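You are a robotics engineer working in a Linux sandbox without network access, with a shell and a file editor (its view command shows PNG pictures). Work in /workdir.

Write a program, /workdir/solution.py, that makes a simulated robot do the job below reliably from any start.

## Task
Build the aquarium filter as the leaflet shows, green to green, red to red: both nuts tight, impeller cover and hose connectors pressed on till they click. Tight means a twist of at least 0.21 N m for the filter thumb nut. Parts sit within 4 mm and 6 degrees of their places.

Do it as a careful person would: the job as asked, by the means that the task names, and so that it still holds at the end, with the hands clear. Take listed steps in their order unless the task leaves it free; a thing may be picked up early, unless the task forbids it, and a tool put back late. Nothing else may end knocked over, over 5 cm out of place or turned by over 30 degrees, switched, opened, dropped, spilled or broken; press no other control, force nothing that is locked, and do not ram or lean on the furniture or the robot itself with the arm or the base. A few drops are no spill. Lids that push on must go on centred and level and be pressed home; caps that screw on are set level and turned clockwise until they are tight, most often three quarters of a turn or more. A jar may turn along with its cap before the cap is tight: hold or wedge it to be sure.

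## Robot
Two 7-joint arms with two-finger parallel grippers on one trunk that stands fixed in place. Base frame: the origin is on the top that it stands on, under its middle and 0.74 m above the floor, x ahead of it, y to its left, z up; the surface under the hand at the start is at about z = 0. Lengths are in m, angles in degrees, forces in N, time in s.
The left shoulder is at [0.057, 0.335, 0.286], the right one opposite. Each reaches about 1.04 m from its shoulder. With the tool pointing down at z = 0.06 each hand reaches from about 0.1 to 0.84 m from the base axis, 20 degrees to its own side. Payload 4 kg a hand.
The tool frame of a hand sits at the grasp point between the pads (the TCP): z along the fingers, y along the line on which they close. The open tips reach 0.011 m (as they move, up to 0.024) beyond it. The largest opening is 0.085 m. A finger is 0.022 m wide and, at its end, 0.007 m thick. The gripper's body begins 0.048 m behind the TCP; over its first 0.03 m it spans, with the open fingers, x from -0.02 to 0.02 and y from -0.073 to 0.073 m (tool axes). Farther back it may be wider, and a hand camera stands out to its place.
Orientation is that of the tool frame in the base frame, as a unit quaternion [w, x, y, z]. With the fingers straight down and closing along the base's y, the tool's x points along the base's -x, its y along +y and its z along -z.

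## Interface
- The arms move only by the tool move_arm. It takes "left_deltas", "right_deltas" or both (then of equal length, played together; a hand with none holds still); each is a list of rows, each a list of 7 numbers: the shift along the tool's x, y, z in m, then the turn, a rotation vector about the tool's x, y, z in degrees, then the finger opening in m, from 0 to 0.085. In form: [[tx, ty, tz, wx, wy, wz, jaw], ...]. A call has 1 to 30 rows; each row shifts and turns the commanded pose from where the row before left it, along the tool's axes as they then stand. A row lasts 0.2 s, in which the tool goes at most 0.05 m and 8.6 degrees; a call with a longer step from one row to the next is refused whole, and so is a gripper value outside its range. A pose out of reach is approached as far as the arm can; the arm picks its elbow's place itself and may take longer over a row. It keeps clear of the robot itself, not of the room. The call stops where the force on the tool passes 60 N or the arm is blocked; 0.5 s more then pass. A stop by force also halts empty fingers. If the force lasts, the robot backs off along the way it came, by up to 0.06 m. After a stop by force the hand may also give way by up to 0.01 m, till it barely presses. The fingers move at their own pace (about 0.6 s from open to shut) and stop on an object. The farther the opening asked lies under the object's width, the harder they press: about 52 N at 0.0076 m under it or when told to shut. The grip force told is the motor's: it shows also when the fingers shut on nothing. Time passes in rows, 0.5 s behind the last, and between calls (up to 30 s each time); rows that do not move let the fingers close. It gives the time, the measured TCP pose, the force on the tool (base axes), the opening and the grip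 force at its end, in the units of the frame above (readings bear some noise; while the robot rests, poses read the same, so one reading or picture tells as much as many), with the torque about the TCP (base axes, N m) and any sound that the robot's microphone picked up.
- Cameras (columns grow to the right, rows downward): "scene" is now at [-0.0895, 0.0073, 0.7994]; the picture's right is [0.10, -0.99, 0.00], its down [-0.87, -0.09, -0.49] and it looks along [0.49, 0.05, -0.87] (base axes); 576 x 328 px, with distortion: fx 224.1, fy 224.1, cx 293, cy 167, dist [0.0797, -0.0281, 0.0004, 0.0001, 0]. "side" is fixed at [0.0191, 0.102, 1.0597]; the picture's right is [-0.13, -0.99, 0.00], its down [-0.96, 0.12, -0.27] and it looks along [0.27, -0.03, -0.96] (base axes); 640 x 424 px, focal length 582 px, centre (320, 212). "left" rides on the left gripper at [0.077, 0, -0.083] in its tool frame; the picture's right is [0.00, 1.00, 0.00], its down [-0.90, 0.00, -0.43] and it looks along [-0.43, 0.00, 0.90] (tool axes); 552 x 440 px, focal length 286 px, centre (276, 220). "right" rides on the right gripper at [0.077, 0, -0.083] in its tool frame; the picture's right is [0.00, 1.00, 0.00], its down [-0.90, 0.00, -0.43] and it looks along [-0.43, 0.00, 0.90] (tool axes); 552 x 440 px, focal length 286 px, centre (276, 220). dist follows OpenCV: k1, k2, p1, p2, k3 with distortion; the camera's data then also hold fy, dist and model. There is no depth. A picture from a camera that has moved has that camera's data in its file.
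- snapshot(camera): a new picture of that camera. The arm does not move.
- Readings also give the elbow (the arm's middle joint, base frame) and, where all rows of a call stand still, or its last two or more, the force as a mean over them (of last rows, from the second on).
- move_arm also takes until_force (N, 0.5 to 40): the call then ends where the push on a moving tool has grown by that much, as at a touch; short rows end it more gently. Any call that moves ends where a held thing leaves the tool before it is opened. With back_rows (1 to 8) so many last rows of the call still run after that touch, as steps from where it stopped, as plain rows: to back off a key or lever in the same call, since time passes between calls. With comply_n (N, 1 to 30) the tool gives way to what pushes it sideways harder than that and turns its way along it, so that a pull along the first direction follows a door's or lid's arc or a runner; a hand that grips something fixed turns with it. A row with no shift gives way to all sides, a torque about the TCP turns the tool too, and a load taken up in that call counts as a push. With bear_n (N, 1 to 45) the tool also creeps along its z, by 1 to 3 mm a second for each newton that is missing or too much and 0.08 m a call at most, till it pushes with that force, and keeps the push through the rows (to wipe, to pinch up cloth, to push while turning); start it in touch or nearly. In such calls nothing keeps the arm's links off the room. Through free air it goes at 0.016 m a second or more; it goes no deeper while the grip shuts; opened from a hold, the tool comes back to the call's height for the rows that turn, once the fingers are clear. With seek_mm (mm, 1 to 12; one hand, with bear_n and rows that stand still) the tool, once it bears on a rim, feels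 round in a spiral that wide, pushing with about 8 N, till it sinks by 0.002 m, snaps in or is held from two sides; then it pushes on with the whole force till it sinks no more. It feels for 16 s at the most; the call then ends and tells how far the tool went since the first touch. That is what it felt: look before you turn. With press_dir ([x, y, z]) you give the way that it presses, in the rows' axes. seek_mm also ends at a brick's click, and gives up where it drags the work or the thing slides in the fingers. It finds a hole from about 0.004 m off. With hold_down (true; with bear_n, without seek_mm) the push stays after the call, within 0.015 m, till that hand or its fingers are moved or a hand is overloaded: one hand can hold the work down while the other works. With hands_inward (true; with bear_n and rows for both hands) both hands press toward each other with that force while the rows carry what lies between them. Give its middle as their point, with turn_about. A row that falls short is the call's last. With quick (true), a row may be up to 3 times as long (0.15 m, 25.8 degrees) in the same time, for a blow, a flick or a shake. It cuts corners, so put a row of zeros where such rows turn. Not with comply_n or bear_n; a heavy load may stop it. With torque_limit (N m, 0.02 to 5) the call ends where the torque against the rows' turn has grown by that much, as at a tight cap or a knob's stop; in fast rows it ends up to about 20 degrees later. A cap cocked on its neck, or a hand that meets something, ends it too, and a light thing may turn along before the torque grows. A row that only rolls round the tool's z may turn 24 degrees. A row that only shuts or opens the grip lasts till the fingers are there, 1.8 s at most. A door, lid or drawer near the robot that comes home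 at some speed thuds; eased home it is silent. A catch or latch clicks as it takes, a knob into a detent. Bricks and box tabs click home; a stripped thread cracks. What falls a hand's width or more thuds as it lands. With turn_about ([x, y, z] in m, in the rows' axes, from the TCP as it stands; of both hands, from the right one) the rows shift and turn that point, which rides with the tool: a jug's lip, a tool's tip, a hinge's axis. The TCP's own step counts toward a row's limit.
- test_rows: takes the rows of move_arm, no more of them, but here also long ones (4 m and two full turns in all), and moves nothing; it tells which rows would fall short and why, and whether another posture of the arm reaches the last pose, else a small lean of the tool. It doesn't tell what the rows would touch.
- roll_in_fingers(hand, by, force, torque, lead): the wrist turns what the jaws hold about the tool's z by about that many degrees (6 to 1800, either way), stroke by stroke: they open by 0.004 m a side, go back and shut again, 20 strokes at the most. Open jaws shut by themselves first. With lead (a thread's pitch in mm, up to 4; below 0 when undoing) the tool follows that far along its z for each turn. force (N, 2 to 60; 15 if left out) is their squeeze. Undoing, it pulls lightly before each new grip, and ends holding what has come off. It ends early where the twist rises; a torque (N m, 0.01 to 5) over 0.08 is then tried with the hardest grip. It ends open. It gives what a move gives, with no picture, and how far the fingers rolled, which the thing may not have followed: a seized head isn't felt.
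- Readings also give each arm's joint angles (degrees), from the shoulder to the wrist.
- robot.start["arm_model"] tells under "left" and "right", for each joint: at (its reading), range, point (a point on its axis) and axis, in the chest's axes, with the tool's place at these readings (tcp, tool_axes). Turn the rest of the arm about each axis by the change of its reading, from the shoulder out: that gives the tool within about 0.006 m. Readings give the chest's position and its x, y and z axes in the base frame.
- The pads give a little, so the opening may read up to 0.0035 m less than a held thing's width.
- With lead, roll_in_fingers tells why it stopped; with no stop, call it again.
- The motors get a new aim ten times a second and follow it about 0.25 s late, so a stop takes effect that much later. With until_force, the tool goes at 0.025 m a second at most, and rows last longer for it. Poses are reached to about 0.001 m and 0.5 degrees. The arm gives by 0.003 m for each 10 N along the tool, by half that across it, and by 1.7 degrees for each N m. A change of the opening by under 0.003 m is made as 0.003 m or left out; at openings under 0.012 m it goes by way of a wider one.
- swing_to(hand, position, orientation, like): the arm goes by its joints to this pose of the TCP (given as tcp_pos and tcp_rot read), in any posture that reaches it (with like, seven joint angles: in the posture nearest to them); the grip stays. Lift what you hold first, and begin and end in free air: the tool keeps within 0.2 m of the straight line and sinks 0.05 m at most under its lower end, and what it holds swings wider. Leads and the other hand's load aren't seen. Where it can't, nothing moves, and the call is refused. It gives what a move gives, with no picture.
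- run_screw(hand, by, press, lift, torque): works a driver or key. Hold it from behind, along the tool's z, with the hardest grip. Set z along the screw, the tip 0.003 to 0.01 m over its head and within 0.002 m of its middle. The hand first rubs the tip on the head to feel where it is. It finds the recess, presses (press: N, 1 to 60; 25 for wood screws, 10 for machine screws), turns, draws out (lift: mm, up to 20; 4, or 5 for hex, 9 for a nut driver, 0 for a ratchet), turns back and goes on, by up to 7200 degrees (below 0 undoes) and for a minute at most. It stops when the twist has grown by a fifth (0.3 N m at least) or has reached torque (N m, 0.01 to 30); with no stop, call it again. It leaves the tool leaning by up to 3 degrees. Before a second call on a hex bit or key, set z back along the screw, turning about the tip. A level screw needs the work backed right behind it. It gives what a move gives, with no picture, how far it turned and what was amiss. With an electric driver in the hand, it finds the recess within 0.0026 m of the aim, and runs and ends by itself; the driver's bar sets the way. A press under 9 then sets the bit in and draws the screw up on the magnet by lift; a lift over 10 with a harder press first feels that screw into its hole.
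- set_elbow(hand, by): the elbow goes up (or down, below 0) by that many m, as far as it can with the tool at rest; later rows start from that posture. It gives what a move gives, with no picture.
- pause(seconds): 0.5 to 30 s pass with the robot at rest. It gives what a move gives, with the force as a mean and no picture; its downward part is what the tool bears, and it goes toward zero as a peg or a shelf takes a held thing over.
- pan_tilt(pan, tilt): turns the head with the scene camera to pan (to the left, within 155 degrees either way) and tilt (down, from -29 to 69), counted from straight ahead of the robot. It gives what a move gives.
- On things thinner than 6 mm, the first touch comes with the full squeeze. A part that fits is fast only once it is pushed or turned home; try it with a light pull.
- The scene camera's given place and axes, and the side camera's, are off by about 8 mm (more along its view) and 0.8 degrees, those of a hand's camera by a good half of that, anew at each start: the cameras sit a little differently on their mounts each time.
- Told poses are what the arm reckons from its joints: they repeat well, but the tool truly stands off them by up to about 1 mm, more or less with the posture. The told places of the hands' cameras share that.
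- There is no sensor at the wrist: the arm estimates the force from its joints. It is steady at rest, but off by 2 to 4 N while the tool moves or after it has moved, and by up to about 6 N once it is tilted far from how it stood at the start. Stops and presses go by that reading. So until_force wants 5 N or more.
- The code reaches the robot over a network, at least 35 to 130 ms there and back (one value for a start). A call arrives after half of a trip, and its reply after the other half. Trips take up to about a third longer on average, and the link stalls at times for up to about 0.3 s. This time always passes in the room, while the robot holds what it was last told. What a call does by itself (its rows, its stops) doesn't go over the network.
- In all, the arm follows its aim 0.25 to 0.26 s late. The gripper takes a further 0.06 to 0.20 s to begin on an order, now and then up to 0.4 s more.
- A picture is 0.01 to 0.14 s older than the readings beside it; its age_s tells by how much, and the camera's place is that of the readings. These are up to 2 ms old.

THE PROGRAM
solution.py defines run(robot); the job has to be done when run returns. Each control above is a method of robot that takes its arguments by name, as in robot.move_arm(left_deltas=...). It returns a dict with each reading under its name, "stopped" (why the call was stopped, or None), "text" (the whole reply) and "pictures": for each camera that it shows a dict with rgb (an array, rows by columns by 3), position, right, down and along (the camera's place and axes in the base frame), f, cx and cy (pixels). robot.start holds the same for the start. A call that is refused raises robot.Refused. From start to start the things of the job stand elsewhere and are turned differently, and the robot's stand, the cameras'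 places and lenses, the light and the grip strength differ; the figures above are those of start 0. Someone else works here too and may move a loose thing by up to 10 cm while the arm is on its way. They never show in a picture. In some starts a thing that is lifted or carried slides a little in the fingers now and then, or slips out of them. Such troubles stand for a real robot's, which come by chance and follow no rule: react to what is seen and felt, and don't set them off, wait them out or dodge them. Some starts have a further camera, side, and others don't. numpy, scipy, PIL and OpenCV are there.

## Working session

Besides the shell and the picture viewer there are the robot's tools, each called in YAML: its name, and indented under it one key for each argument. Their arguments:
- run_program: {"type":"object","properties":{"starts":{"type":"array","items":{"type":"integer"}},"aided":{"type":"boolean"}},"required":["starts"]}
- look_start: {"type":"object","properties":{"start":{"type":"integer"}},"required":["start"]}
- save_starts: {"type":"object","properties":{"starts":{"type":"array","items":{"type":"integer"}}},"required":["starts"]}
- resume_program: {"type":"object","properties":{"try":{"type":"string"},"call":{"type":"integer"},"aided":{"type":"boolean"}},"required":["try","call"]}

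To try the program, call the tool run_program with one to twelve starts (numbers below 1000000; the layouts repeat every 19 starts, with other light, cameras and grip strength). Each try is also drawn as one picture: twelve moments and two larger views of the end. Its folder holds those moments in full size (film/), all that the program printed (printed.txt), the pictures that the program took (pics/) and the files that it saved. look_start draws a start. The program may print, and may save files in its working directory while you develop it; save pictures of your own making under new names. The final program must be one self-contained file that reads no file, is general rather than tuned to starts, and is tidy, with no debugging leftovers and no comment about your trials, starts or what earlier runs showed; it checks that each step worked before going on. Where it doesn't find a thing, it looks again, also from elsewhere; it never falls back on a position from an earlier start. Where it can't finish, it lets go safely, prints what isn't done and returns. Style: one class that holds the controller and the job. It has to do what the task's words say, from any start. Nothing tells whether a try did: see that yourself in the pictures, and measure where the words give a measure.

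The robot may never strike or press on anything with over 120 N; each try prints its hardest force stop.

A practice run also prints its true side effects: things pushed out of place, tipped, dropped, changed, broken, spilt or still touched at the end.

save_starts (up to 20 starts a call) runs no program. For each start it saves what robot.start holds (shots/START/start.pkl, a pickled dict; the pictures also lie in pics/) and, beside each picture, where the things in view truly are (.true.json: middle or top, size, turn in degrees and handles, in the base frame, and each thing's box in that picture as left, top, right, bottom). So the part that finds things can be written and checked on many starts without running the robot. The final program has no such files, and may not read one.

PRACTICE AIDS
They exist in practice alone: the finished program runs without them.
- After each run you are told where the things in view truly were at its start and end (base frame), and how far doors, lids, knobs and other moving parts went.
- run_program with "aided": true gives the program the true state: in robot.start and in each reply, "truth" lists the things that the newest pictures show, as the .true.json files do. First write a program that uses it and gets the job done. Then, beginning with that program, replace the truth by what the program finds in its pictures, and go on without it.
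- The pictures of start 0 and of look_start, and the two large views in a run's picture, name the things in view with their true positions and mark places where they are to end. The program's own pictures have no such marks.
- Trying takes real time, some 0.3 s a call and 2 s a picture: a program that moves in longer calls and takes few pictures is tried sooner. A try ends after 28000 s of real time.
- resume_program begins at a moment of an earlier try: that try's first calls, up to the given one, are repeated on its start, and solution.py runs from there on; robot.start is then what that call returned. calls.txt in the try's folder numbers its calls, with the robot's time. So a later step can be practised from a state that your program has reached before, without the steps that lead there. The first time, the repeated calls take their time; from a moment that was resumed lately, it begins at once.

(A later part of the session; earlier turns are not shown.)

```bash
cd /workdir && cat src/i_job.py
```

```text
    # ------------------------------------------------------------ choosing grips and places

    def picks(self, part, frame, grips_to_try):
        """For each hand and grip, the easiest way to take a part that lies at this pose."""
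        ways, level = [], turn(Z, heading(frame[2])) if part.sort.round and abs(frame[2, 2]) < 0.9 else LEVEL
        for hand, grip in itertools.product(HANDS, grips_to_try):
            frames = [frame @ twin for twin in part.sort.twins]
            tools = [frame @ grip.frame] if grip.rough else [twin @ level @ grip.frame for twin in frames]
            tools = [raised(tool, max(0, MM - lowest(gripper(grip.width), tool))) for tool in tools]
            for gap, squeezed in ((min(OPEN, grip.width + 0.018), 0), (min(OPEN, grip.width + 0.008), 4)):
                cost, k = self.easiest(hand, tools, gap, part)
                if k is not None:
                    cost += squeezed + grip.lean / 15 * grip.fits + 0.5 * (hand != self.hand)
                    ways.append(Record(cost=cost, part=part, hand=hand, grip=grip, gap=gap, twin=part.sort.twins[k],
                                       hold=inverse(tools[k]) @ frames[k], score=0, sure=not grip.rough, entered=False, setbacks=0))
                    break
        return sorted(ways, key=lambda way: way.cost)

    def placing(self, way, frames):
        """Cost and number of the pose at which a held part is easiest to let go."""
        tools = [frame @ inverse(way.hold) for frame in frames]
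        return self.easiest(way.hand, tools, min(OPEN, way.grip.width + 0.007), way.part)

    def seating(self, way, seat):
        """Cost of putting a part in with this hold, and its seat turned the easiest way."""
        seats = [seat @ twin for twin in way.part.sort.upright]
        cost, k = self.placing(way, [self.filter.frame @ raised(turned, 0.002) for turned in seats])
        return (cost, seats[k]) if way.grip.fits and k is not None else (np.inf, None)

    def direct_way(self, part, frame, seat):
        """The easiest way to take a part so that it can go straight into the filter, if there is one."""
        ways = self.picks(part, frame, [grip for grip in part.sort.grips if grip.fits])
        costs = [way.cost + self.seating(way, seat)[0] for way in ways]
        return ways[np.argmin(costs)] if np.isfinite(costs).any() else None

    def free_spots(self, part):
        """Places on the table with room round them, the roomiest and nearest first."""
        balls = np.r_[self.things(part), self.mast(), self.pedestals()]
        room = (cdist(self.spots, balls[::3, :2]) - balls[::3, 3]).min(1) - min(part.sort.size, 0.045)
        worth = np.minimum(room, 0.08) - 0.1 * np.linalg.norm(self.spots - part.frame[:2, 3], axis=1)
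        chosen = []
        for k in np.argsort(-worth):
            if room[k] > 0.01 and all(np.linalg.norm(self.spots[k] - spot) > 0.05 for spot in chosen + self.shunned):
                chosen.append(self.spots[k])
        return chosen[:25]

    def roomy(self, part, frames):
        """Those of the poses at which a part keeps clear of everything else."""
        rooms = clearance(part.sort.form, frames, np.r_[self.things(part), self.mast(), self.pedestals()])
        return [frame for frame, room in zip(frames, rooms) if room > 0.008]

    def stopover(self, ways, seat):
        """One of the ways, and a pose on the table from which the part can go in, or else can be stood up."""
        part, ways = ways[0].part, [way for way in ways if way.cost < ways[0].cost + 7]
        righting = [grip for grip in part.sort.grips if points_down(grip.frame)]

        def laid(way, rest):
            level = turn(Z, 90 - heading(way.hold[1])) if part.sort.round else LEVEL
            tools = [rest @ twin @ level @ inverse(way.hold) for twin in part.sort.twins]
            return [tool @ way.hold for tool in tools if points_down(tool) and lowest(gripper(way.gap, True), tool) > 0][:1]

        def leads_on(frame):
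            if frame[2, 2] > 0.9:
                return self.direct_way(part, frame, seat)
            return any(way.cost < 4 and laid(way, LEVEL) for way in self.picks(part, frame, righting))

        spots = self.free_spots(part)
        for rest in part.sort.rests[:1 if part.frame[2, 2] > 0.9 else None]:
            lies = [(way, lie) for way in ways for lie in laid(way, rest)][:4]
            for spot, (way, lie) in itertools.product(spots, lies):
                frames = self.roomy(part, [pose(*spot) @ turn(Z, yaw) @ lie for yaw in ALL_ROUND])
                for _ in range(1 if rest[2, 2] > 0.9 else 6):
                    cost, k = self.placing(way, [raised(frame, 0.003) for frame in frames])
                    if cost > 5:
                        break
                    if leads_on(frames[k]):
                        return way, frames[k]
                    del frames[k]
        raise RuntimeError(f'there is no place to set the {part.name} down')

    # ------------------------------------------------------------ taking and leaving

    def grasp(self, way):
        part, grip = way.part, way.grip
        part.frame = part.frame @ way.twin

        def goal(height):
            return raised(part.frame @ inverse(way.hold), height)

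        self.jaw[way.hand] = way.gap
        self.travel(way.hand, goal(0))
        for height, shift in ((0.07, 0.003), (0.025, 0.0012)):
            self.move(goal(height))
            self.track(part, self.look(), shift)
        self.move(goal(0.022))
        met = self.feel(goal(0), 0.004, 8)
        part.lost = met and gap_between(self.tool(), goal(0))[0] > 0.003
        self.expect(not part.lost, f'the fingers met something over the {part.name}')
        self.set_jaw(grip.width - grip.squeeze)
        self.load, way.taken = way, self.aim
        self.expect(self.grasps(), f'the fingers missed the {part.name}')

    def pick(self, way):
        self.grasp(way)
        self.move(raised(self.aim, 0.03), 0.01)
        if way.sure:
            self.check_load(self.look())

    def let_go(self):
        """Opens the fingers just clear of the part and draws them up off it."""
        load, self.load = self.load, None
        load.part.frame = self.tool() @ load.hold
        self.set_jaw(max(self.felt('finger_gap'), load.grip.width) + 0.007)
        self.move(raised(self.aim, 0.03), 0.01)
        self.jaw[self.hand] = OPEN
        self.move(raised(self.aim, 0.03))

    def set_down(self, frame):
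        """Puts the held part on the table; where its hold is in doubt, the hand feels its way down."""
        load = self.load
        self.shunned.append(frame[:2, 3])
        self.travel(load.hand, frame @ inverse(load.hold))
        if load.sure:
            self.move(raised(frame, 0.04) @ inverse(load.hold))
            self.check_load(self.look())
            self.move(raised(frame, 0.005) @ inverse(load.hold), 0.01)
        depth = 0.009 if load.sure else lowest(gripper(self.felt('finger_gap')), self.aim) - 0.002
        self.feel(raised(self.aim, -depth), MM if load.sure else 0.002, 6)
        self.let_go()
        load.part.frame, load.part.lost = frame, not load.sure
        self.find(load.part)

    def unload(self):
        """Sets the held part down on a free place, as it lay when it was taken."""
        part, held = self.load.part, self.load.taken @ self.load.hold
        lie = pose(*-carry(held, part.sort.middle)[:2], -carry(held, part.sort.skin)[:, 2].min()) @ held
        for spot in self.free_spots(part):
            frames = self.roomy(part, [pose(*spot) @ turn(Z, yaw) @ lie for yaw in ALL_ROUND])
            k = self.placing(self.load, [raised(frame, 0.01) for frame in frames])[1]
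            if k is not None:
                return self.set_down(frames[k])
        raise RuntimeError(f'there is no place to set the {part.name} down')

    # ------------------------------------------------------------ putting in

    def over(self, seat, height):
        """Tool pose that holds the part at a height over its seat."""
        return self.filter.frame @ raised(seat, height) @ inverse(self.load.hold)

    def height_over(self, seat):
        return (inverse(self.filter.frame @ seat) @ self.tool() @ self.load.hold)[2, 3]

    def line_up(self, seat):
        """Brings the part close over its seat, going by pictures that show both."""
        entry = self.load.part.sort.entry
        self.travel(self.load.hand, self.over(seat, 0))
        for height in (0.035, 0.009, 0.009, 0.009, 0.009):
            self.move(self.over(seat, entry + height))
            view = self.look()
            self.check_load(view)
            self.track(self.filter, view, 0.002 if height > 0.01 else 0.001)
            shift, turned = gap_between(self.aim, self.over(seat, entry + height))
            if height < 0.01 and shift < 0.0015 and turned < 1.2:
                return self.move(self.over(seat, entry + 0.005))
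        raise RuntimeError(f'the {self.load.part.name} does not keep still')

    def lower(self, seat, height, pace, force):
        """Lowers the part to a height over its seat, or till it meets something; tells whether it did."""
        way = self.height_over(seat) - height
        return way > 0 and self.feel(raised(self.aim, -way), pace, force)

    def wriggle(self):
        """Feels for the way on where the part has caught on an edge. A soft part would only swivel in the fingers."""
        self.expect(self.load.part.sort.form is not FOAM, f'the {self.load.part.name} catches')
        self.bear(8, seek_mm=2.5)
        self.ease()

    def enter(self, seat):
        """Gets the part past the mouth of its seat."""
        part, self.load.entered = self.load.part, True
        self.lower(seat, part.sort.entry - 0.007, MM, 6)
        if self.height_over(seat) > part.sort.entry - 0.004:
            self.wriggle()
        self.expect(self.height_over(seat) < part.sort.entry - 0.004, f'the {part.name} catches on the rim')
        part.rolled = 0

    def slide_in(self, seat):
        """Lowers a loose part to its seat. The impeller drops the last bit, as the fingers would meet its well."""
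        part = self.load.part
        for _ in range(3):
            if self.lower(seat, 0.005, 0.003, 9) and self.height_over(seat) > 0.008:
                self.wriggle()
        self.lower(seat, 0.002 if part.name == 'impeller' else -0.002, 0.0008, 6)
        self.expect(self.height_over(seat) < 0.3 * part.sort.entry, f'the {part.name} sticks')

    def press_home(self, seat):
        """Presses harder and harder till the part clicks. The arm bows outward under load, which is taken back each time."""
        part = self.load.part
        self.lower(seat, 0, MM, 6)
        centre = self.tool()[:2, 3]
        for force in (10, 15, 20, 25, 30, 35, 40, 45, 45):
            if not part.fast:
                self.bear(force, np.clip(centre - self.tool()[:2, 3], -0.002, 0.002))
        if not part.fast:
            self.glide(raised(self.aim, -0.003), 0.0005)
        self.ease()
        self.expect(part.fast, f'the {part.name} does not click')

    def roll(self, by, torque):
        stopped = self.call('roll_in_fingers', hand=self.hand, by=by, force=15, torque=torque, lead=math.copysign(PITCH, by))
        self.aims[self.hand], self.jaw[self.hand] = self.tool(), self.felt('finger_gap')
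        self.load.part.rolled += math.copysign(self.reading['fingers rolled'], by)
        return stopped

    def screw_tight(self, seat):
        """Centres the fingers on the stud and turns the nut till it is tight. One that binds early is undone."""
        nut, grip = self.load.part, self.load.grip
        self.set_jaw(grip.width + 0.008)
        centred = self.filter.frame @ raised(seat, max(0, self.height_over(seat))) @ grip.frame
        self.move(centred)
        self.load.hold = inverse(grip.frame)
        for _ in range(5):
            stopped = self.roll(1800, TIGHT)
            if stopped:
                break
        twisted = 'torque' in str(stopped)
        nut.fast = twisted and nut.rolled > THREAD
        if not nut.fast:
            while twisted and nut.rolled > -180 and not self.roll(-900, 2 * TIGHT):
                pass
            self.set_jaw(grip.width - grip.squeeze)
            raise RuntimeError('the nut does not run down')

    def standing_in(self, part, seat):
        """How far a part's middle is from its place in the filter, and the seat turned as the part now stands."""
        sits = inverse(self.filter.frame) @ part.frame
        off = carry(sits, part.sort.middle) - carry(seat, part.sort.middle)
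        return off, pose(*seat[:3, 3]) @ turn(Z, heading(sits[:3, 0]))

    def started(self, part, seat):
        """Whether a part that was let go already stands in the mouth of its seat."""
        off = self.standing_in(part, seat)[0]
        return math.hypot(*off[:2]) < 0.005 and off[2] < part.sort.entry - 0.004 and abs(part.frame[2, 2]) > 0.98

    def confirm(self, part, seat, leeway):
        """Looks whether a loose part sits in its place, by the leeway too high at most."""
        view = self.look()
        self.track(self.filter, view, 0.002)
        found = in_seat(part.sort, self.filter.frame @ seat, self.sight(view, part))
        part.lost = found is None
        self.expect(found, f'the {part.name} is not in its place')
        part.frame = found.frame
        off = self.standing_in(part, seat)[0]
        self.expect(math.hypot(*off[:2]) < 0.0035 and off[2] < leeway and angle(part.frame[:3, 2], Z) < 5,
                    f'the {part.name} is not home')

    # ------------------------------------------------------------ the job

    def cramp(self, frame):
        """How awkward it is to get a hand straight down to the seats of the round parts, with the case at this pose."""
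        costs = []
        for name, x, z in LEAFLET:
            sort = KINDS[name]
            if sort.round:
                goals = [frame @ pose(x * MM, 0, z * MM) @ twin @ sort.grips[0].frame for twin in sort.upright]
                costs.append(min(self.easiest(hand, goals, OPEN / 2, self.filter)[0] for hand in HANDS))
        return max(costs)

    def slide_case(self, rank):
        """Slides the case a little way, once and while it is empty, to a pose that ranks lower; tells whether it did."""
        if self.slid or sum(part.name == 'grid' for part in self.parts) < 2:
            return False
        frames = [pose(*turn(Z, way)[:2, 0] * shift) @ self.filter.frame @ turn(Z, yaw)
                  for way in ALL_ROUND for shift in (0.015, 0.04) for yaw in (0, -12, 12)]
        frames = [frame for frame in self.roomy(self.filter, frames) if rank(frame) < rank(self.filter.frame) - 0.005]
        ways = self.picks(self.filter, self.filter.frame, self.filter.sort.grips)
        for frame, way in itertools.product(sorted(frames, key=rank)[:8], ways):
            if self.placing(way, [frame])[0] < 6 and self.cramp(frame) < 6:
                self.grasp(way)
                self.move(at_height(frame @ inverse(way.hold), self.aim[2, 3]), 0.002)
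                self.slid = True
                self.let_go()
                self.track(self.filter, self.look(), 0.003)
                return True
        return False

    def turn_head(self, part):
        """Turns the mast's plate off a part close by, if nothing stands in its sweep; tells whether it did."""
        (pan, tilt), place = self.reading['head pan, tilt'], part.frame[:2, 3]
        goal = float(np.clip(heading(place) - math.copysign(90, place[1]), -80, 80))
        if np.linalg.norm(place) > 0.16 or abs(goal - pan) < 10:
            return False
        sweep = np.concatenate([mast(turned) for turned in np.linspace(pan, goal, 10)])
        sweep, things = sweep[abs(sweep[:, 2] - 0.1) < MM], self.things()
        if (cdist(things[:, :3], sweep[:, :3]) - sweep[:, 3]).min() < 0:
            return False
        self.call('pan_tilt', pan=goal, tilt=min(tilt, 60))
        return True

    def any_way(self, part, limit):
        """The easiest way to take a part just to move it, if there is one that costs less than the limit."""
        ways = self.picks(part, part.frame, part.sort.grips)
        if not ways or ways[0].cost > AWKWARD:
            ways += self.picks(part, part.frame, rough_grips(part))
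        return min((way for way in ways if way.cost < limit), key=lambda way: way.cost, default=None)

    def move_aside(self, part, limit=np.inf):
        """Puts a part on another, free place; tells whether a hand could take it."""
        way = self.any_way(part, limit)
        if way:
            self.shunned.append(part.frame[:2, 3])
            self.pick(way)
            self.unload()
        return bool(way)

    def blockers(self, part):
        """The fewest of a part's nearest neighbours that have to go before a hand can take it with ease."""
        parts = self.parts
        near = sorted((other for other in self.standing(part) if other.name not in ('case', 'stand', 'grid')),
                      key=lambda other: apart(other, part))[:3]
        for group in [*([other] for other in near), near]:
            self.parts = [other for other in parts if all(other is not gone for gone in group)]
            way, self.parts = self.any_way(part, AWKWARD), parts
            if way:
                return group
        return []

    def make_way(self, part):
        """Frees a part that its grips hardly get at: from the mast's plate, by a rough grip, or from what stands by it."""
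        def nearness(frame):
            return -min(0.09, apart(Record(sort=self.filter.sort, frame=frame), part))

        freed = (self.turn_head(part) or self.move_aside(part, AWKWARD) or any(map(self.move_aside, self.blockers(part)))
                 or self.slide_case(nearness) or self.move_aside(part))
        part.vague |= not freed
        self.expect(freed, f'no hand can take the {part.name}')

    def shut_in(self, part):
        """Whether no hand could take a part once the filter is closed."""
        closed = with_part(self.filter.sort, KINDS['lid'], pose(z=RIM))
        parts, self.parts = self.parts, [Record(sort=closed, frame=self.filter.frame, lost=False)]
        takeable = any(way.cost < AWKWARD for grip in part.sort.grips for way in self.picks(part, part.frame, [grip]))
        self.parts = parts
        return not takeable

    def make_room(self):
        """Brings all seats of the case within the hands' reach, and the last parts away from close by it."""
        self.find(self.filter)
        if self.cramp(self.filter.frame) > 6:
            self.slide_case(self.cramp)
        for part in [part for part in self.parts if part.name in ('nut', 'red connector', 'green connector')]:
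            for _ in range(4):
                if self.load:
                    self.unload()
                self.find(part)
                if not self.shut_in(part):
                    break
                self.make_way(part)

    def fetch(self, part, seat):
        """Gets the part into a hand so that it can go in, by way of the table if need be; gives its turned seat."""
        for _ in range(7):
            self.find(self.filter)
            if self.load:
                turned = self.seating(self.load, seat)[1]
                if turned is not None:
                    return turned
                self.set_down(self.stopover([self.load], seat)[1])
            self.find(part)
            way = self.direct_way(part, part.frame, seat)
            if way and (way.cost < 2 * AWKWARD or part.name == 'grid'):
                self.pick(way)
                continue
            ways = self.picks(part, part.frame, part.sort.grips)
            if ways and ways[0].cost < 2 * AWKWARD:
                way, frame = self.stopover(ways, seat)
                self.pick(way)
                self.set_down(frame)
            else:
                self.make_way(part)
        raise RuntimeError(f'the {part.name} cannot be taken so that it goes in')

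    def bring(self, part, seat):
        """Has the part held in the mouth of its seat; gives the seat, turned to suit the hold."""
        if self.load and self.load.part is not part:
            self.unload()
        self.find(self.filter)
        if not self.load:
            self.find(part)
            way = self.started(part, seat) and self.direct_way(part, part.frame, seat)
            if way:
                self.grasp(way)
                way.entered = True
                return self.standing_in(part, seat)[1]
        seat = self.fetch(part, seat)
        self.line_up(seat)
        self.enter(seat)
        return seat

    def install(self, part, seat):
        """Puts a part in and checks it: by its click, by its twist, or by touch and sight."""
        if not part.fast:
            seat = self.bring(part, seat)
            finish = self.press_home if part.name in SNAP_ON else self.screw_tight if part.name == 'nut' else self.slide_in
            finish(seat)
            bottomed = self.height_over(seat) < 0.003 and self.felt('finger_force') > 10
            self.let_go()
            if not part.fast:
                self.confirm(part, seat, 0.007 if bottomed else 0.0035)
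        off, turned = self.standing_in(part, seat)
        self.parts = [other for other in self.parts if other is not part]
        self.tried, self.barred, self.shunned = [], [], []
        self.filter.sort = with_part(self.filter.sort, part.sort, seat if part.fast else pose(*off[:2]) @ turned)

    def get_clear(self):
        """After a setback, sorts out what is still in the hand and backs off. What is held fast is let go."""
        self.call('pause', seconds=1.0)
        self.aims[self.hand] = self.tool()
        self.ease()
        load = self.held
        if load and not load.part.fast and not self.grasps():
            load.part.frame, load.part.lost, self.load = self.tool() @ load.hold, True, None
        elif load and load.entered:
            load.entered = False
            if load.part.fast or self.glide(raised(self.aim, load.part.sort.entry + 0.01), 0.004, until_force=7):
                self.let_go()
        if not self.held:
            self.glide(at_height(self.aim, max(self.aim[2, 3], TRAVEL_HEIGHT)), 0.015)
            self.set_jaw(OPEN)

    def recover(self):
        """Gets clear, puts down a part whose hold is in doubt or keeps failing, and looks what has changed."""
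        self.get_clear()
        if self.load:
            self.load.setbacks += 1
            if self.load.setbacks > 2 or not self.load.sure:
                self.unload()
        elif self.cameras.keys() == set(HANDS):
            self.look_round(self.aim[:3, 3])
        for part in self.missing():
            self.find(part)

    def persist(self, step, *arguments, tries=TRIES):
        """Tries a step till it has worked; tells whether it did."""
        for _ in range(tries):
            try:
                if self.setback:
                    self.recover()
                step(*arguments)
            except (RuntimeError, self.robot.Refused) as trouble:
                self.setback = trouble
            else:
                self.setback = None
                return True
        return False

    def get_ready(self):
        for self.hand in HANDS:
            self.glide(at_height(self.aim, SURVEY_HEIGHT))
        self.survey()

    def build(self):
        todo = list(LEAFLET)
        if self.persist(self.get_ready):
            self.persist(self.make_room, tries=4)
            for name, x, z in LEAFLET:
                part = min((part for part in self.parts if part.name == name), key=lambda part: part.lost)
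                if not self.persist(self.install, part, pose(x * MM, 0, z * MM)):
                    break
                todo.pop(0)
        if todo:
            print(f'Stopped: {self.setback}. Not fitted: {", ".join(name for name, _, _ in todo)}.')
        self.finish()

    def finish(self):
        """Sets down what is still held and takes the hand away."""
        try:
            if self.load:
                self.get_clear()
            if self.load:
                self.unload()
            self.glide(raised(self.aim, 0.08))
        except (RuntimeError, self.robot.Refused) as trouble:
            print(f'The hand could not be cleared: {trouble}.')
```

```bash
cd /workdir && cat src/h_seeing.py src/d_find.py
```

```text
    # ------------------------------------------------------------ seeing

    def snap(self):
        """A picture from the working hand's camera at rest."""
        self.call('pause', seconds=0.5)
        picture = self.robot.snapshot(camera=self.hand)['pictures'][self.hand]
        axes = Rotation.from_matrix(np.transpose([picture['right'], picture['down'], picture['along']])).as_matrix()
        arms = [beads(forward(self.chains[hand], self.joints(hand))[1][1:6], 0.05) for hand in HANDS]
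        return Record(hand=self.hand, image=picture['rgb'].astype(np.float32), told=pose(*picture['position'], axes),
                      focal=picture['f'], centre=np.array([picture['cx'], picture['cy']]) - 0.5, tool=self.tool(),
                      gap=self.felt('finger_gap'), body=np.concatenate([self.mast(), self.pedestals(), *arms]))

    def calibrate(self, views):
        """Finds how a camera sits on its hand from the open fingers, which stand still in all its pictures."""
        told = np.mean([(inverse(view.tool) @ view.told)[:3, 3] for view in views], 0)
        blend = Record(image=np.mean([view.image for view in views], 0), frame=MOUNT, focal=views[0].focal,
                       centre=views[0].centre, hiders=[])
        freedom = MOUNT_DOUBT @ adjoint(MOUNT).T
        rough = [fit(PADS, pose(*MOUNT[:3, 2] * along), [blend], freedom, 40) for along in np.arange(-0.021, 0.022, 0.007)]
        pads = max((fit(PADS, found.frame, [blend], 0.4 * freedom, 8) for found in rough), key=lambda found: found.score)
        return Record(told=pose(*told, MOUNT[:3, :3]), true=inverse(pads.frame) @ MOUNT, score=pads.score,
                      balance=table_balance([view.image for view in views]))

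    def develop(self, view):
        """Gives a picture its true pose and its colours."""
        camera = self.cameras[view.hand]
        view.tool = view.told @ inverse(camera.told)
        view.frame = view.tool @ camera.true
        view.colours = colours_in(view.image * camera.balance)
        view.hiders = [(gripper(view.gap), view.tool)]
        if self.load and self.load.hand == view.hand:
            self.load.part.frame = view.tool @ self.load.hold
        return view

    def look(self):
        return self.develop(self.snap())

    def sight(self, view, part):
        """The view with all other parts as things that may hide this one."""
        others = [(other.sort.form, other.frame) for other in self.parts if other is not part and not other.lost]
        return [Record(**{**vars(view), 'hiders': view.hiders + others})]

    def overview(self, view):
        """Prepares a view for a search by taking the robot and its load out of it."""
        if self.load and self.load.hand == view.hand:
            view.hiders.append((self.load.part.sort.form, view.tool @ self.load.hold))
        for form, frame in view.hiders:
            view.colours[grown(silhouette(view, form, frame), 3)] = 0
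        blank_out(view, view.body)
        return view

    def tour(self, hand, goals, enough=None):
        """Pictures from those of the tool poses that the hand can get to."""
        views = []
        for goal in goals:
            if len(views) != enough and self.easiest(hand, [goal], OPEN, rise=max(0, TRAVEL_HEIGHT - goal[2, 3]))[0] < 10:
                try:
                    self.travel(hand, goal)
                    if goal[2, 3] < TRAVEL_HEIGHT and not self.held:
                        self.move(goal)
                except RuntimeError:
                    continue
                views.append(self.snap())
        return views

    def survey(self):
        """Looks over the whole table with both hands, from other places each time."""
        aside = turn(Z, 137 * self.searches)[:2, 0] * 0.06 * (self.searches > 0)
        views, self.searches = [], self.searches + 1
        for hand, side in (('right', -1), ('left', 1)):
            taken = self.tour(hand, [pose(*aside + (x, side * y), SURVEY_HEIGHT) @ turn(Z, side * yaw) @ DOWN for x, y, yaw in SURVEY])
            self.expect(len(taken) > 3, f'the {hand} hand cannot look round')
            if hand not in self.cameras:
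                self.cameras[hand] = self.calibrate(taken)
            views += [self.overview(self.develop(view)) for view in taken]
        self.take_stock(views, self.clutter[:0])
        if not self.missing():
            self.clutter = leftovers(views)
        if not len(self.spots):
            feet = [chain.points[0] for chain in self.chains.values()] + [part.frame[:3, 3] for part in self.standing()]
            self.spots = table_spots(views, feet)

    def missing(self):
        """The parts of the filter that were seen and have gone from there."""
        return [part for part in self.parts if part.lost and part.frame is not None and part.sort.grips]

    def take_stock(self, views, clutter):
        """Checks the parts that the views show well, and hunts off the clutter for those that are missing."""
        for part in self.standing():
            if views_on(part.sort, part.frame, views)[1] > 0.8:
                sights = [self.sight(view, part)[0] for view in views]
                part.lost = not match(part.sort, part.frame, sights, play(part.sort, part.frame, 0.002, 0.001), 6).there
        for part in self.standing():
            wipe(views, part.sort, part.frame)
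        for part in self.parts:
            if part.lost:
                places = [] if part.frame is None else [part.frame]
                if part.name == 'grid':
                    places += [other.frame @ slot for other in self.standing() if other.name == 'stand' for slot in STAND_SLOTS]
                found = hunt(part.sort, views, places, relief(clutter, CELL))
                if found:
                    part.frame, part.lost, part.vague = found.frame, False, part.frame is not None
                    wipe(views, part.sort, part.frame)

    def look_round(self, place, heights=(0.32,)):
        """Takes stock from all sides of a place, from as low as the hand can get."""
        self.searches += 1
        goals = [pose(*place[:2], height) @ turn(Z, yaw + 30 * self.searches) @ pose(0.07 - 0.35 * height + aside) @ DOWN
                 for aside in (0, -0.1, 0.1) for height in heights for yaw in (0, 180, 90, 270)]
        views = []
        for hand in (self.hand, OTHER[self.hand]):
            views += [self.overview(self.develop(view)) for view in self.tour(hand, goals, 4 - len(views))]
        if views:
            self.take_stock(views, self.clutter)

    def inspect(self, part):
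        """Makes sure from close by how a small part lies that has turned up again."""
        if part.vague and part.sort.round and not part.lost:
            part.lost = True
            self.look_round(part.frame[:3, 3], part.frame[2, 3] + np.array([0.12, 0.21]))
        part.vague = False

    def find(self, part):
        """Looks for a lost part where it last was, and then over the whole table."""
        self.inspect(part)
        if part.lost and part.frame is not None:
            self.look_round(part.frame[:3, 3])
            self.inspect(part)
        if part.lost:
            self.survey()
            self.inspect(part)
        self.expect(not part.lost, f'the {part.name} is not to be found')

    def track(self, part, view, shift):
        """Refines the pose of a part that should stand where it was last seen."""
        sights = self.sight(view, part)
        found = near_by(part.sort, part.frame, sights, shift)
        part.lost = not found.there
        self.expect(found.there, f'the {part.name} is not where it was')
        part.frame = at_height(found.frame, part.frame[2, 3])
        if part.name in ('nut', 'cover'):
            other = near_by(part.sort, part.frame @ overturned(part.sort.middle), sights, shift)
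            if other.worth > found.worth + 0.08:
                part.frame = other.frame
                raise RuntimeError(f'the {part.name} lies the other way round')

    def check_load(self, view):
        """Finds how the part sits in the fingers, where it may have slid or swivelled."""
        load, sights = self.load, self.sight(view, self.load.part)
        self.expect(self.grasps(), f'the {load.part.name} is out of the fingers')
        found = in_fingers(load, sights, [0], [0])
        if found.score < max(0.55, load.score - 0.08):
            found = in_fingers(load, sights, (-0.006, 0, 0.006, 0.012), range(-32, 33, 8))
        load.sure = found.score > 0.36
        self.expect(load.sure, f'the {load.part.name} is askew in the fingers')
        load.part.frame, load.hold, load.score = found.frame, inverse(view.tool) @ found.frame, found.score


# ---------------------------------------------------------------- finding things by their colours

def table_balance(images):
    """Gains that bring the table, which fills most of the pictures, to its usual colour."""
    pixels = np.concatenate([image[::4, ::4].reshape(-1, 3) for image in images])
    hue, strength, value = cv2.cvtColor(pixels[None] / 255, cv2.COLOR_RGB2HSV)[0].T
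    return WOOD_COLOUR / np.median(pixels[(abs(hue - 35) < 12) & (abs(strength - 0.55) < 0.25) & (value > 0.25)], 0)


def colours_in(image):
    """The class of each pixel of a balanced picture."""
    hue, strength, value = cv2.split(cv2.cvtColor(cv2.GaussianBlur(image, (0, 0), 0.6) / 255, cv2.COLOR_RGB2HSV))
    table = np.quantile(np.r_[hue[(abs(hue - 36) < 12) & (strength > 0.35) & (value > 0.3)], [35] * 500], 0.3)
    vivid = strength + 0.42 * value
    rules = ((DARK, value < 0.2),
             (BLUE, (abs(hue - 212) < 17) & (strength > 0.55) & (strength * value > 0.22)),
             (GREEN, (abs(hue - 122) < 30) & (strength > 0.4)),
             (TEAL, (abs(hue - 168) < 20) & (strength > 0.2)),
             (RED, (abs(hue - 188) > 175) & (strength > 0.4)),
             (ORANGE, (strength > 0.5) & (hue < np.where(vivid > 1.1, 33, 26))),
             (YELLOW, (hue > table + 5) & (hue < 65) & (vivid > 0.93)),
             (WOOD, (abs(hue - 40) < 20) & (strength > np.maximum(0.3, 0.8 - value / 2))),
             (DARK, value < 0.37))
    return np.select([rule for _, rule in rules], [colour for colour, _ in rules], PALE).astype(np.uint16)


def silhouette(view, form, frame):
    """Which pixels a posed shape covers."""
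    mask = np.zeros(view.image.shape[:2], np.uint8)
    for solid in form.solids:
        points = carry(frame, outline(solid, 0.01)[:, 0] if solid.radii is not None else corners(solid))
        if (carry(inverse(view.frame), points)[:, 2] > 0.005).all():
            cv2.fillConvexPoly(mask, cv2.convexHull(np.rint(project(view, points)).astype(np.int32)), 1)
    return mask


def grown(mask, pixels):
    return cv2.dilate(mask.astype(np.uint8), np.ones((2 * pixels + 1,) * 2, np.uint8)) > 0


def level_map(view, values, height):
    """What a picture shows of a level plane, on the grid of the table's map; zero where it shows nothing."""
    plane = np.array([[CELL, 0, MAP_CORNER[0]], [0, CELL, MAP_CORNER[1]], [0, 0, height], [0, 0, 1]])
    lens = np.array([[view.focal, 0, view.centre[0]], [0, view.focal, view.centre[1]], [0, 0, 1]])
    homography = lens @ (inverse(view.frame) @ plane)[:3]
    ahead = np.add.outer(np.arange(MAP_SIZE[1]) * homography[2, 1], np.arange(MAP_SIZE[0]) * homography[2, 0])
    flags = cv2.INTER_NEAREST | cv2.WARP_INVERSE_MAP
    return cv2.warpPerspective(values, homography, MAP_SIZE, flags=flags) * (ahead + homography[2, 2] > 0)


def count_views(views, colours, height):
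    """For each cell of a level plane, how many views show one of the colours there, and how many show it at all."""
    shown = np.array([level_map(view, view.colours, height) for view in views])
    return ((shown & colours) > 0).sum(0), (shown > KNOWN).sum(0)


def shaded(colours):
    """Pale things look dark in a shadow."""
    return colours | DARK if colours & PALE else colours


def guesses(sort, rest, views):
    """Poses at which cuts through a resting part lie on its colours while the space round them does not."""
    reach, cuts = round(sort.size / CELL) + 4, []
    for colours, points in sort.marks:
        points = carry(rest, points)
        for height in np.quantile(points[:, 2], (0.15, 0.85)):
            cut = np.zeros((2 * reach + 1,) * 2, np.float32)
            near = np.rint(16 * (points[np.abs(points[:, 2] - height) < 0.006, :2] / CELL + reach))
            cv2.fillConvexPoly(cut, cv2.convexHull(near.astype(np.int32)), 1, shift=4)
            around = grown(cut, 3) & ~grown(cut, 1)
            hits, seen = count_views(views, shaded(colours), height)
            cuts.append((np.float32(hits / (seen + 0.5)), np.float32(cut / cut.sum() - 0.7 * around / around.sum())))
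    yaws = range(0, 360, 10 if reach < 20 else 6)
    turns = [cv2.getRotationMatrix2D((reach, reach), -yaw, 1) for yaw in yaws]
    scores = np.array([sum(cv2.filter2D(votes, -1, cv2.warpAffine(cut, turned, cut.shape)) for votes, cut in cuts)
                       for turned in turns]) / len(cuts)
    best = scores.max(0)
    peaks = np.argwhere((best == cv2.dilate(best, np.ones((7, 7)))) & (best > 0.2))
    for row, column in sorted(peaks, key=lambda peak: -best[tuple(peak)])[:6]:
        place = pose(*MAP_CORNER + CELL * np.array([column, row])) @ turn(Z, yaws[scores[:, row, column].argmax()])
        yield best[row, column], place @ rest
        if len(sort.twins) == 1 or sort.round and abs(rest[2, 2]) < 0.9:
            yield best[row, column], place @ turn(Z, 180) @ rest


def colours_at(view, points):
    """The colours that a view shows at points; zero where they are out of sight."""
    pixels = project(view, points)[None].astype(np.float32)
    return cv2.remap(view.colours, pixels, None, cv2.INTER_NEAREST)[0] * visible(view, points)


def views_on(sort, frame, views):
    """The views that show a posed part best, and the largest share of it that any of them shows."""
    points = carry(frame, sort.skin[::1 + len(sort.skin) // 40])
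    shares = np.array([(colours_at(view, points) > KNOWN).mean() for view in views])
    worth = shares / [np.linalg.norm(view.frame[:3, 3] - frame[:3, 3]) for view in views]
    return [views[k] for k in np.argsort(-worth)[:5] if worth[k] >= 0.3 * worth.max()], shares.max()


def fill(sort, frame, views):
    """Share of a posed part and of its marks that the views show in the right colours."""
    shares = []
    for colours, points in sort.marks:
        inner = carry(frame, 0.8 * points[::1 + len(points) // 150] + 0.2 * points.mean(0))
        shown = np.concatenate([colours_at(view, inner) for view in views])
        shares.append((((shown & shaded(colours)) > 0).sum() + 3) / ((shown > KNOWN).sum() + 4))
    return np.mean(shares)


def match(sort, frame, views, freedom, reach=12):
    """Fits a part near a pose on the views that show it best, and tells whether it is there."""
    views = views_on(sort, frame, views)[0]
    found = fit(sort.form, frame, views, freedom, reach)
    found.fill = fill(sort, found.frame, views)
    found.there = found.score > 0.42 and found.fill > (0.25 if found.score > 0.68 and found.count > 50 else 0.5)
    found.worth = found.score + found.fill / 2
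    return found


def play(sort, frame, shift, lift=0.0):
    """Freedom of a part to shift, to turn by as much as moves its outline that far, and to lean unless it stands flat.

    Of the round parts only the impeller shows how it is turned about its axis.
    """
    spin = 0 if sort.round and abs(frame[2, 2]) > 0.9 else math.degrees(shift / sort.size)
    freedom = loose(frame, shift, spin, lift, 0.05 if frame[2, 2] > 0.9 and frame[2, 3] < 0.003 else 1.5)
    return np.r_[freedom, [[0, 0, 0, 0, 0, min(0.3, shift / 0.008)]]] if sort.form is IMPELLER else freedom


def best_of(matches):
    return max((found for found in matches if found.there), key=lambda found: found.worth, default=None)


def halo(sort, frame, views):
    """Share of the space round a posed part that the views show in the part's colours."""
    masks = [silhouette(view, sort.form, frame) for view in views]
    around = np.concatenate([view.colours[grown(mask, 6) & ~grown(mask, 2)] for view, mask in zip(views, masks)])
    return ((around & sort.colours) > 0).sum() / ((around > 0).sum() + 1)


def hunt(sort, views, likely, taken):
    """Looks for a part at the likely poses and all over the views, in any way that it can lie, save on taken cells of the map."""
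    def shown(frames):
        for frame in frames:
            found = match(sort, frame, views, play(sort, frame, 0.004), 8)
            best, share = views_on(sort, found.frame, views)
            if share > 0.15 and not taken[map_cells(carry(found.frame, sort.middle))]:
                found.halo = halo(sort, found.frame, best)
                found.worth -= found.halo / 2 + 4 / (found.count + 1)
                yield found

    found = best_of(shown(likely))
    if found and found.score > 0.55 and not sort.round:
        return found
    ranked = sorted(((2 * score + fill(sort, frame, views_on(sort, frame, views)[0]), frame)
                     for rest in sort.rests for score, frame in guesses(sort, rest, views)), key=lambda guess: -guess[0])
    others = [other for other in shown(frame for _, frame in ranked[:12]) if other.halo < 0.45]
    return best_of(others + [found] if found else others)


def blank_out(view, balls):
    """Marks what the balls cover in a view as not shown."""
    local = carry(inverse(view.frame), balls[:, :3])
    for pixel, place, radius in zip(project(view, balls[:, :3]), local, balls[:, 3]):
        if place[2] > 0.12:
            size = view.focal * radius * np.linalg.norm(place) / place[2] ** 2
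            cv2.circle(view.colours, np.rint(pixel).astype(int).tolist(), round(size), 0, -1)


def wipe(views, sort, frame):
    """Marks a part as known in the views, so that it is not found again."""
    for view in views:
        view.colours[grown(silhouette(view, sort.form, frame), 2) & (view.colours > 0)] = KNOWN
        view.hiders.append((sort.form, frame))


def leftovers(views):
    """Balls on the surface of all else that stands on the table ahead of the robot and shows in the views."""
    heights, solid = np.arange(0.008, 0.3, 2 * CELL), []
    support = np.broadcast_to(MAP_CORNER[0] + CELL * np.arange(MAP_SIZE[0]) > 0, MAP_SIZE[::-1])
    for level, height in enumerate(heights):
        wood, seen = count_views(views, WOOD | YELLOW, height)
        free = wood + (height > 0.04) * count_views(views, KNOWN, height)[0]
        filled = (seen - wood >= 2) & (free <= 0.25 * (seen - wood))
        solid.append(support & (cv2.morphologyEx(np.uint8(filled), cv2.MORPH_OPEN, np.ones((3, 3))) > 0))
        support = grown(solid[-1], level % 2)
    solid = np.array(solid)[:, ::2, ::2]
    level, row, column = np.nonzero(solid & ~ndimage.binary_erosion(solid, border_value=1))
    return np.c_[MAP_CORNER + 2 * CELL * np.c_[column, row], heights[level], np.full(len(level), CELL)]


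def table_spots(views, feet):
    """Places that are surely on the table: among its things, or close by them where the views show bare wood."""
    hull = cv2.convexHull(np.float32(feet)[:, :2].copy())
    wood, seen = count_views(views, WOOD, 0)
    bare = cv2.blur(np.float32(wood > 0.5 * seen + 0.5), (31, 31))
    places = itertools.product(np.arange(0.1, 0.6, 0.03), np.arange(-0.8, 0.8, 0.03))
    return np.array([place for place in places
                     if cv2.pointPolygonTest(hull, place, True) > (-0.13 if bare[map_cells(np.array(place))] > 0.9 else 0)])
```

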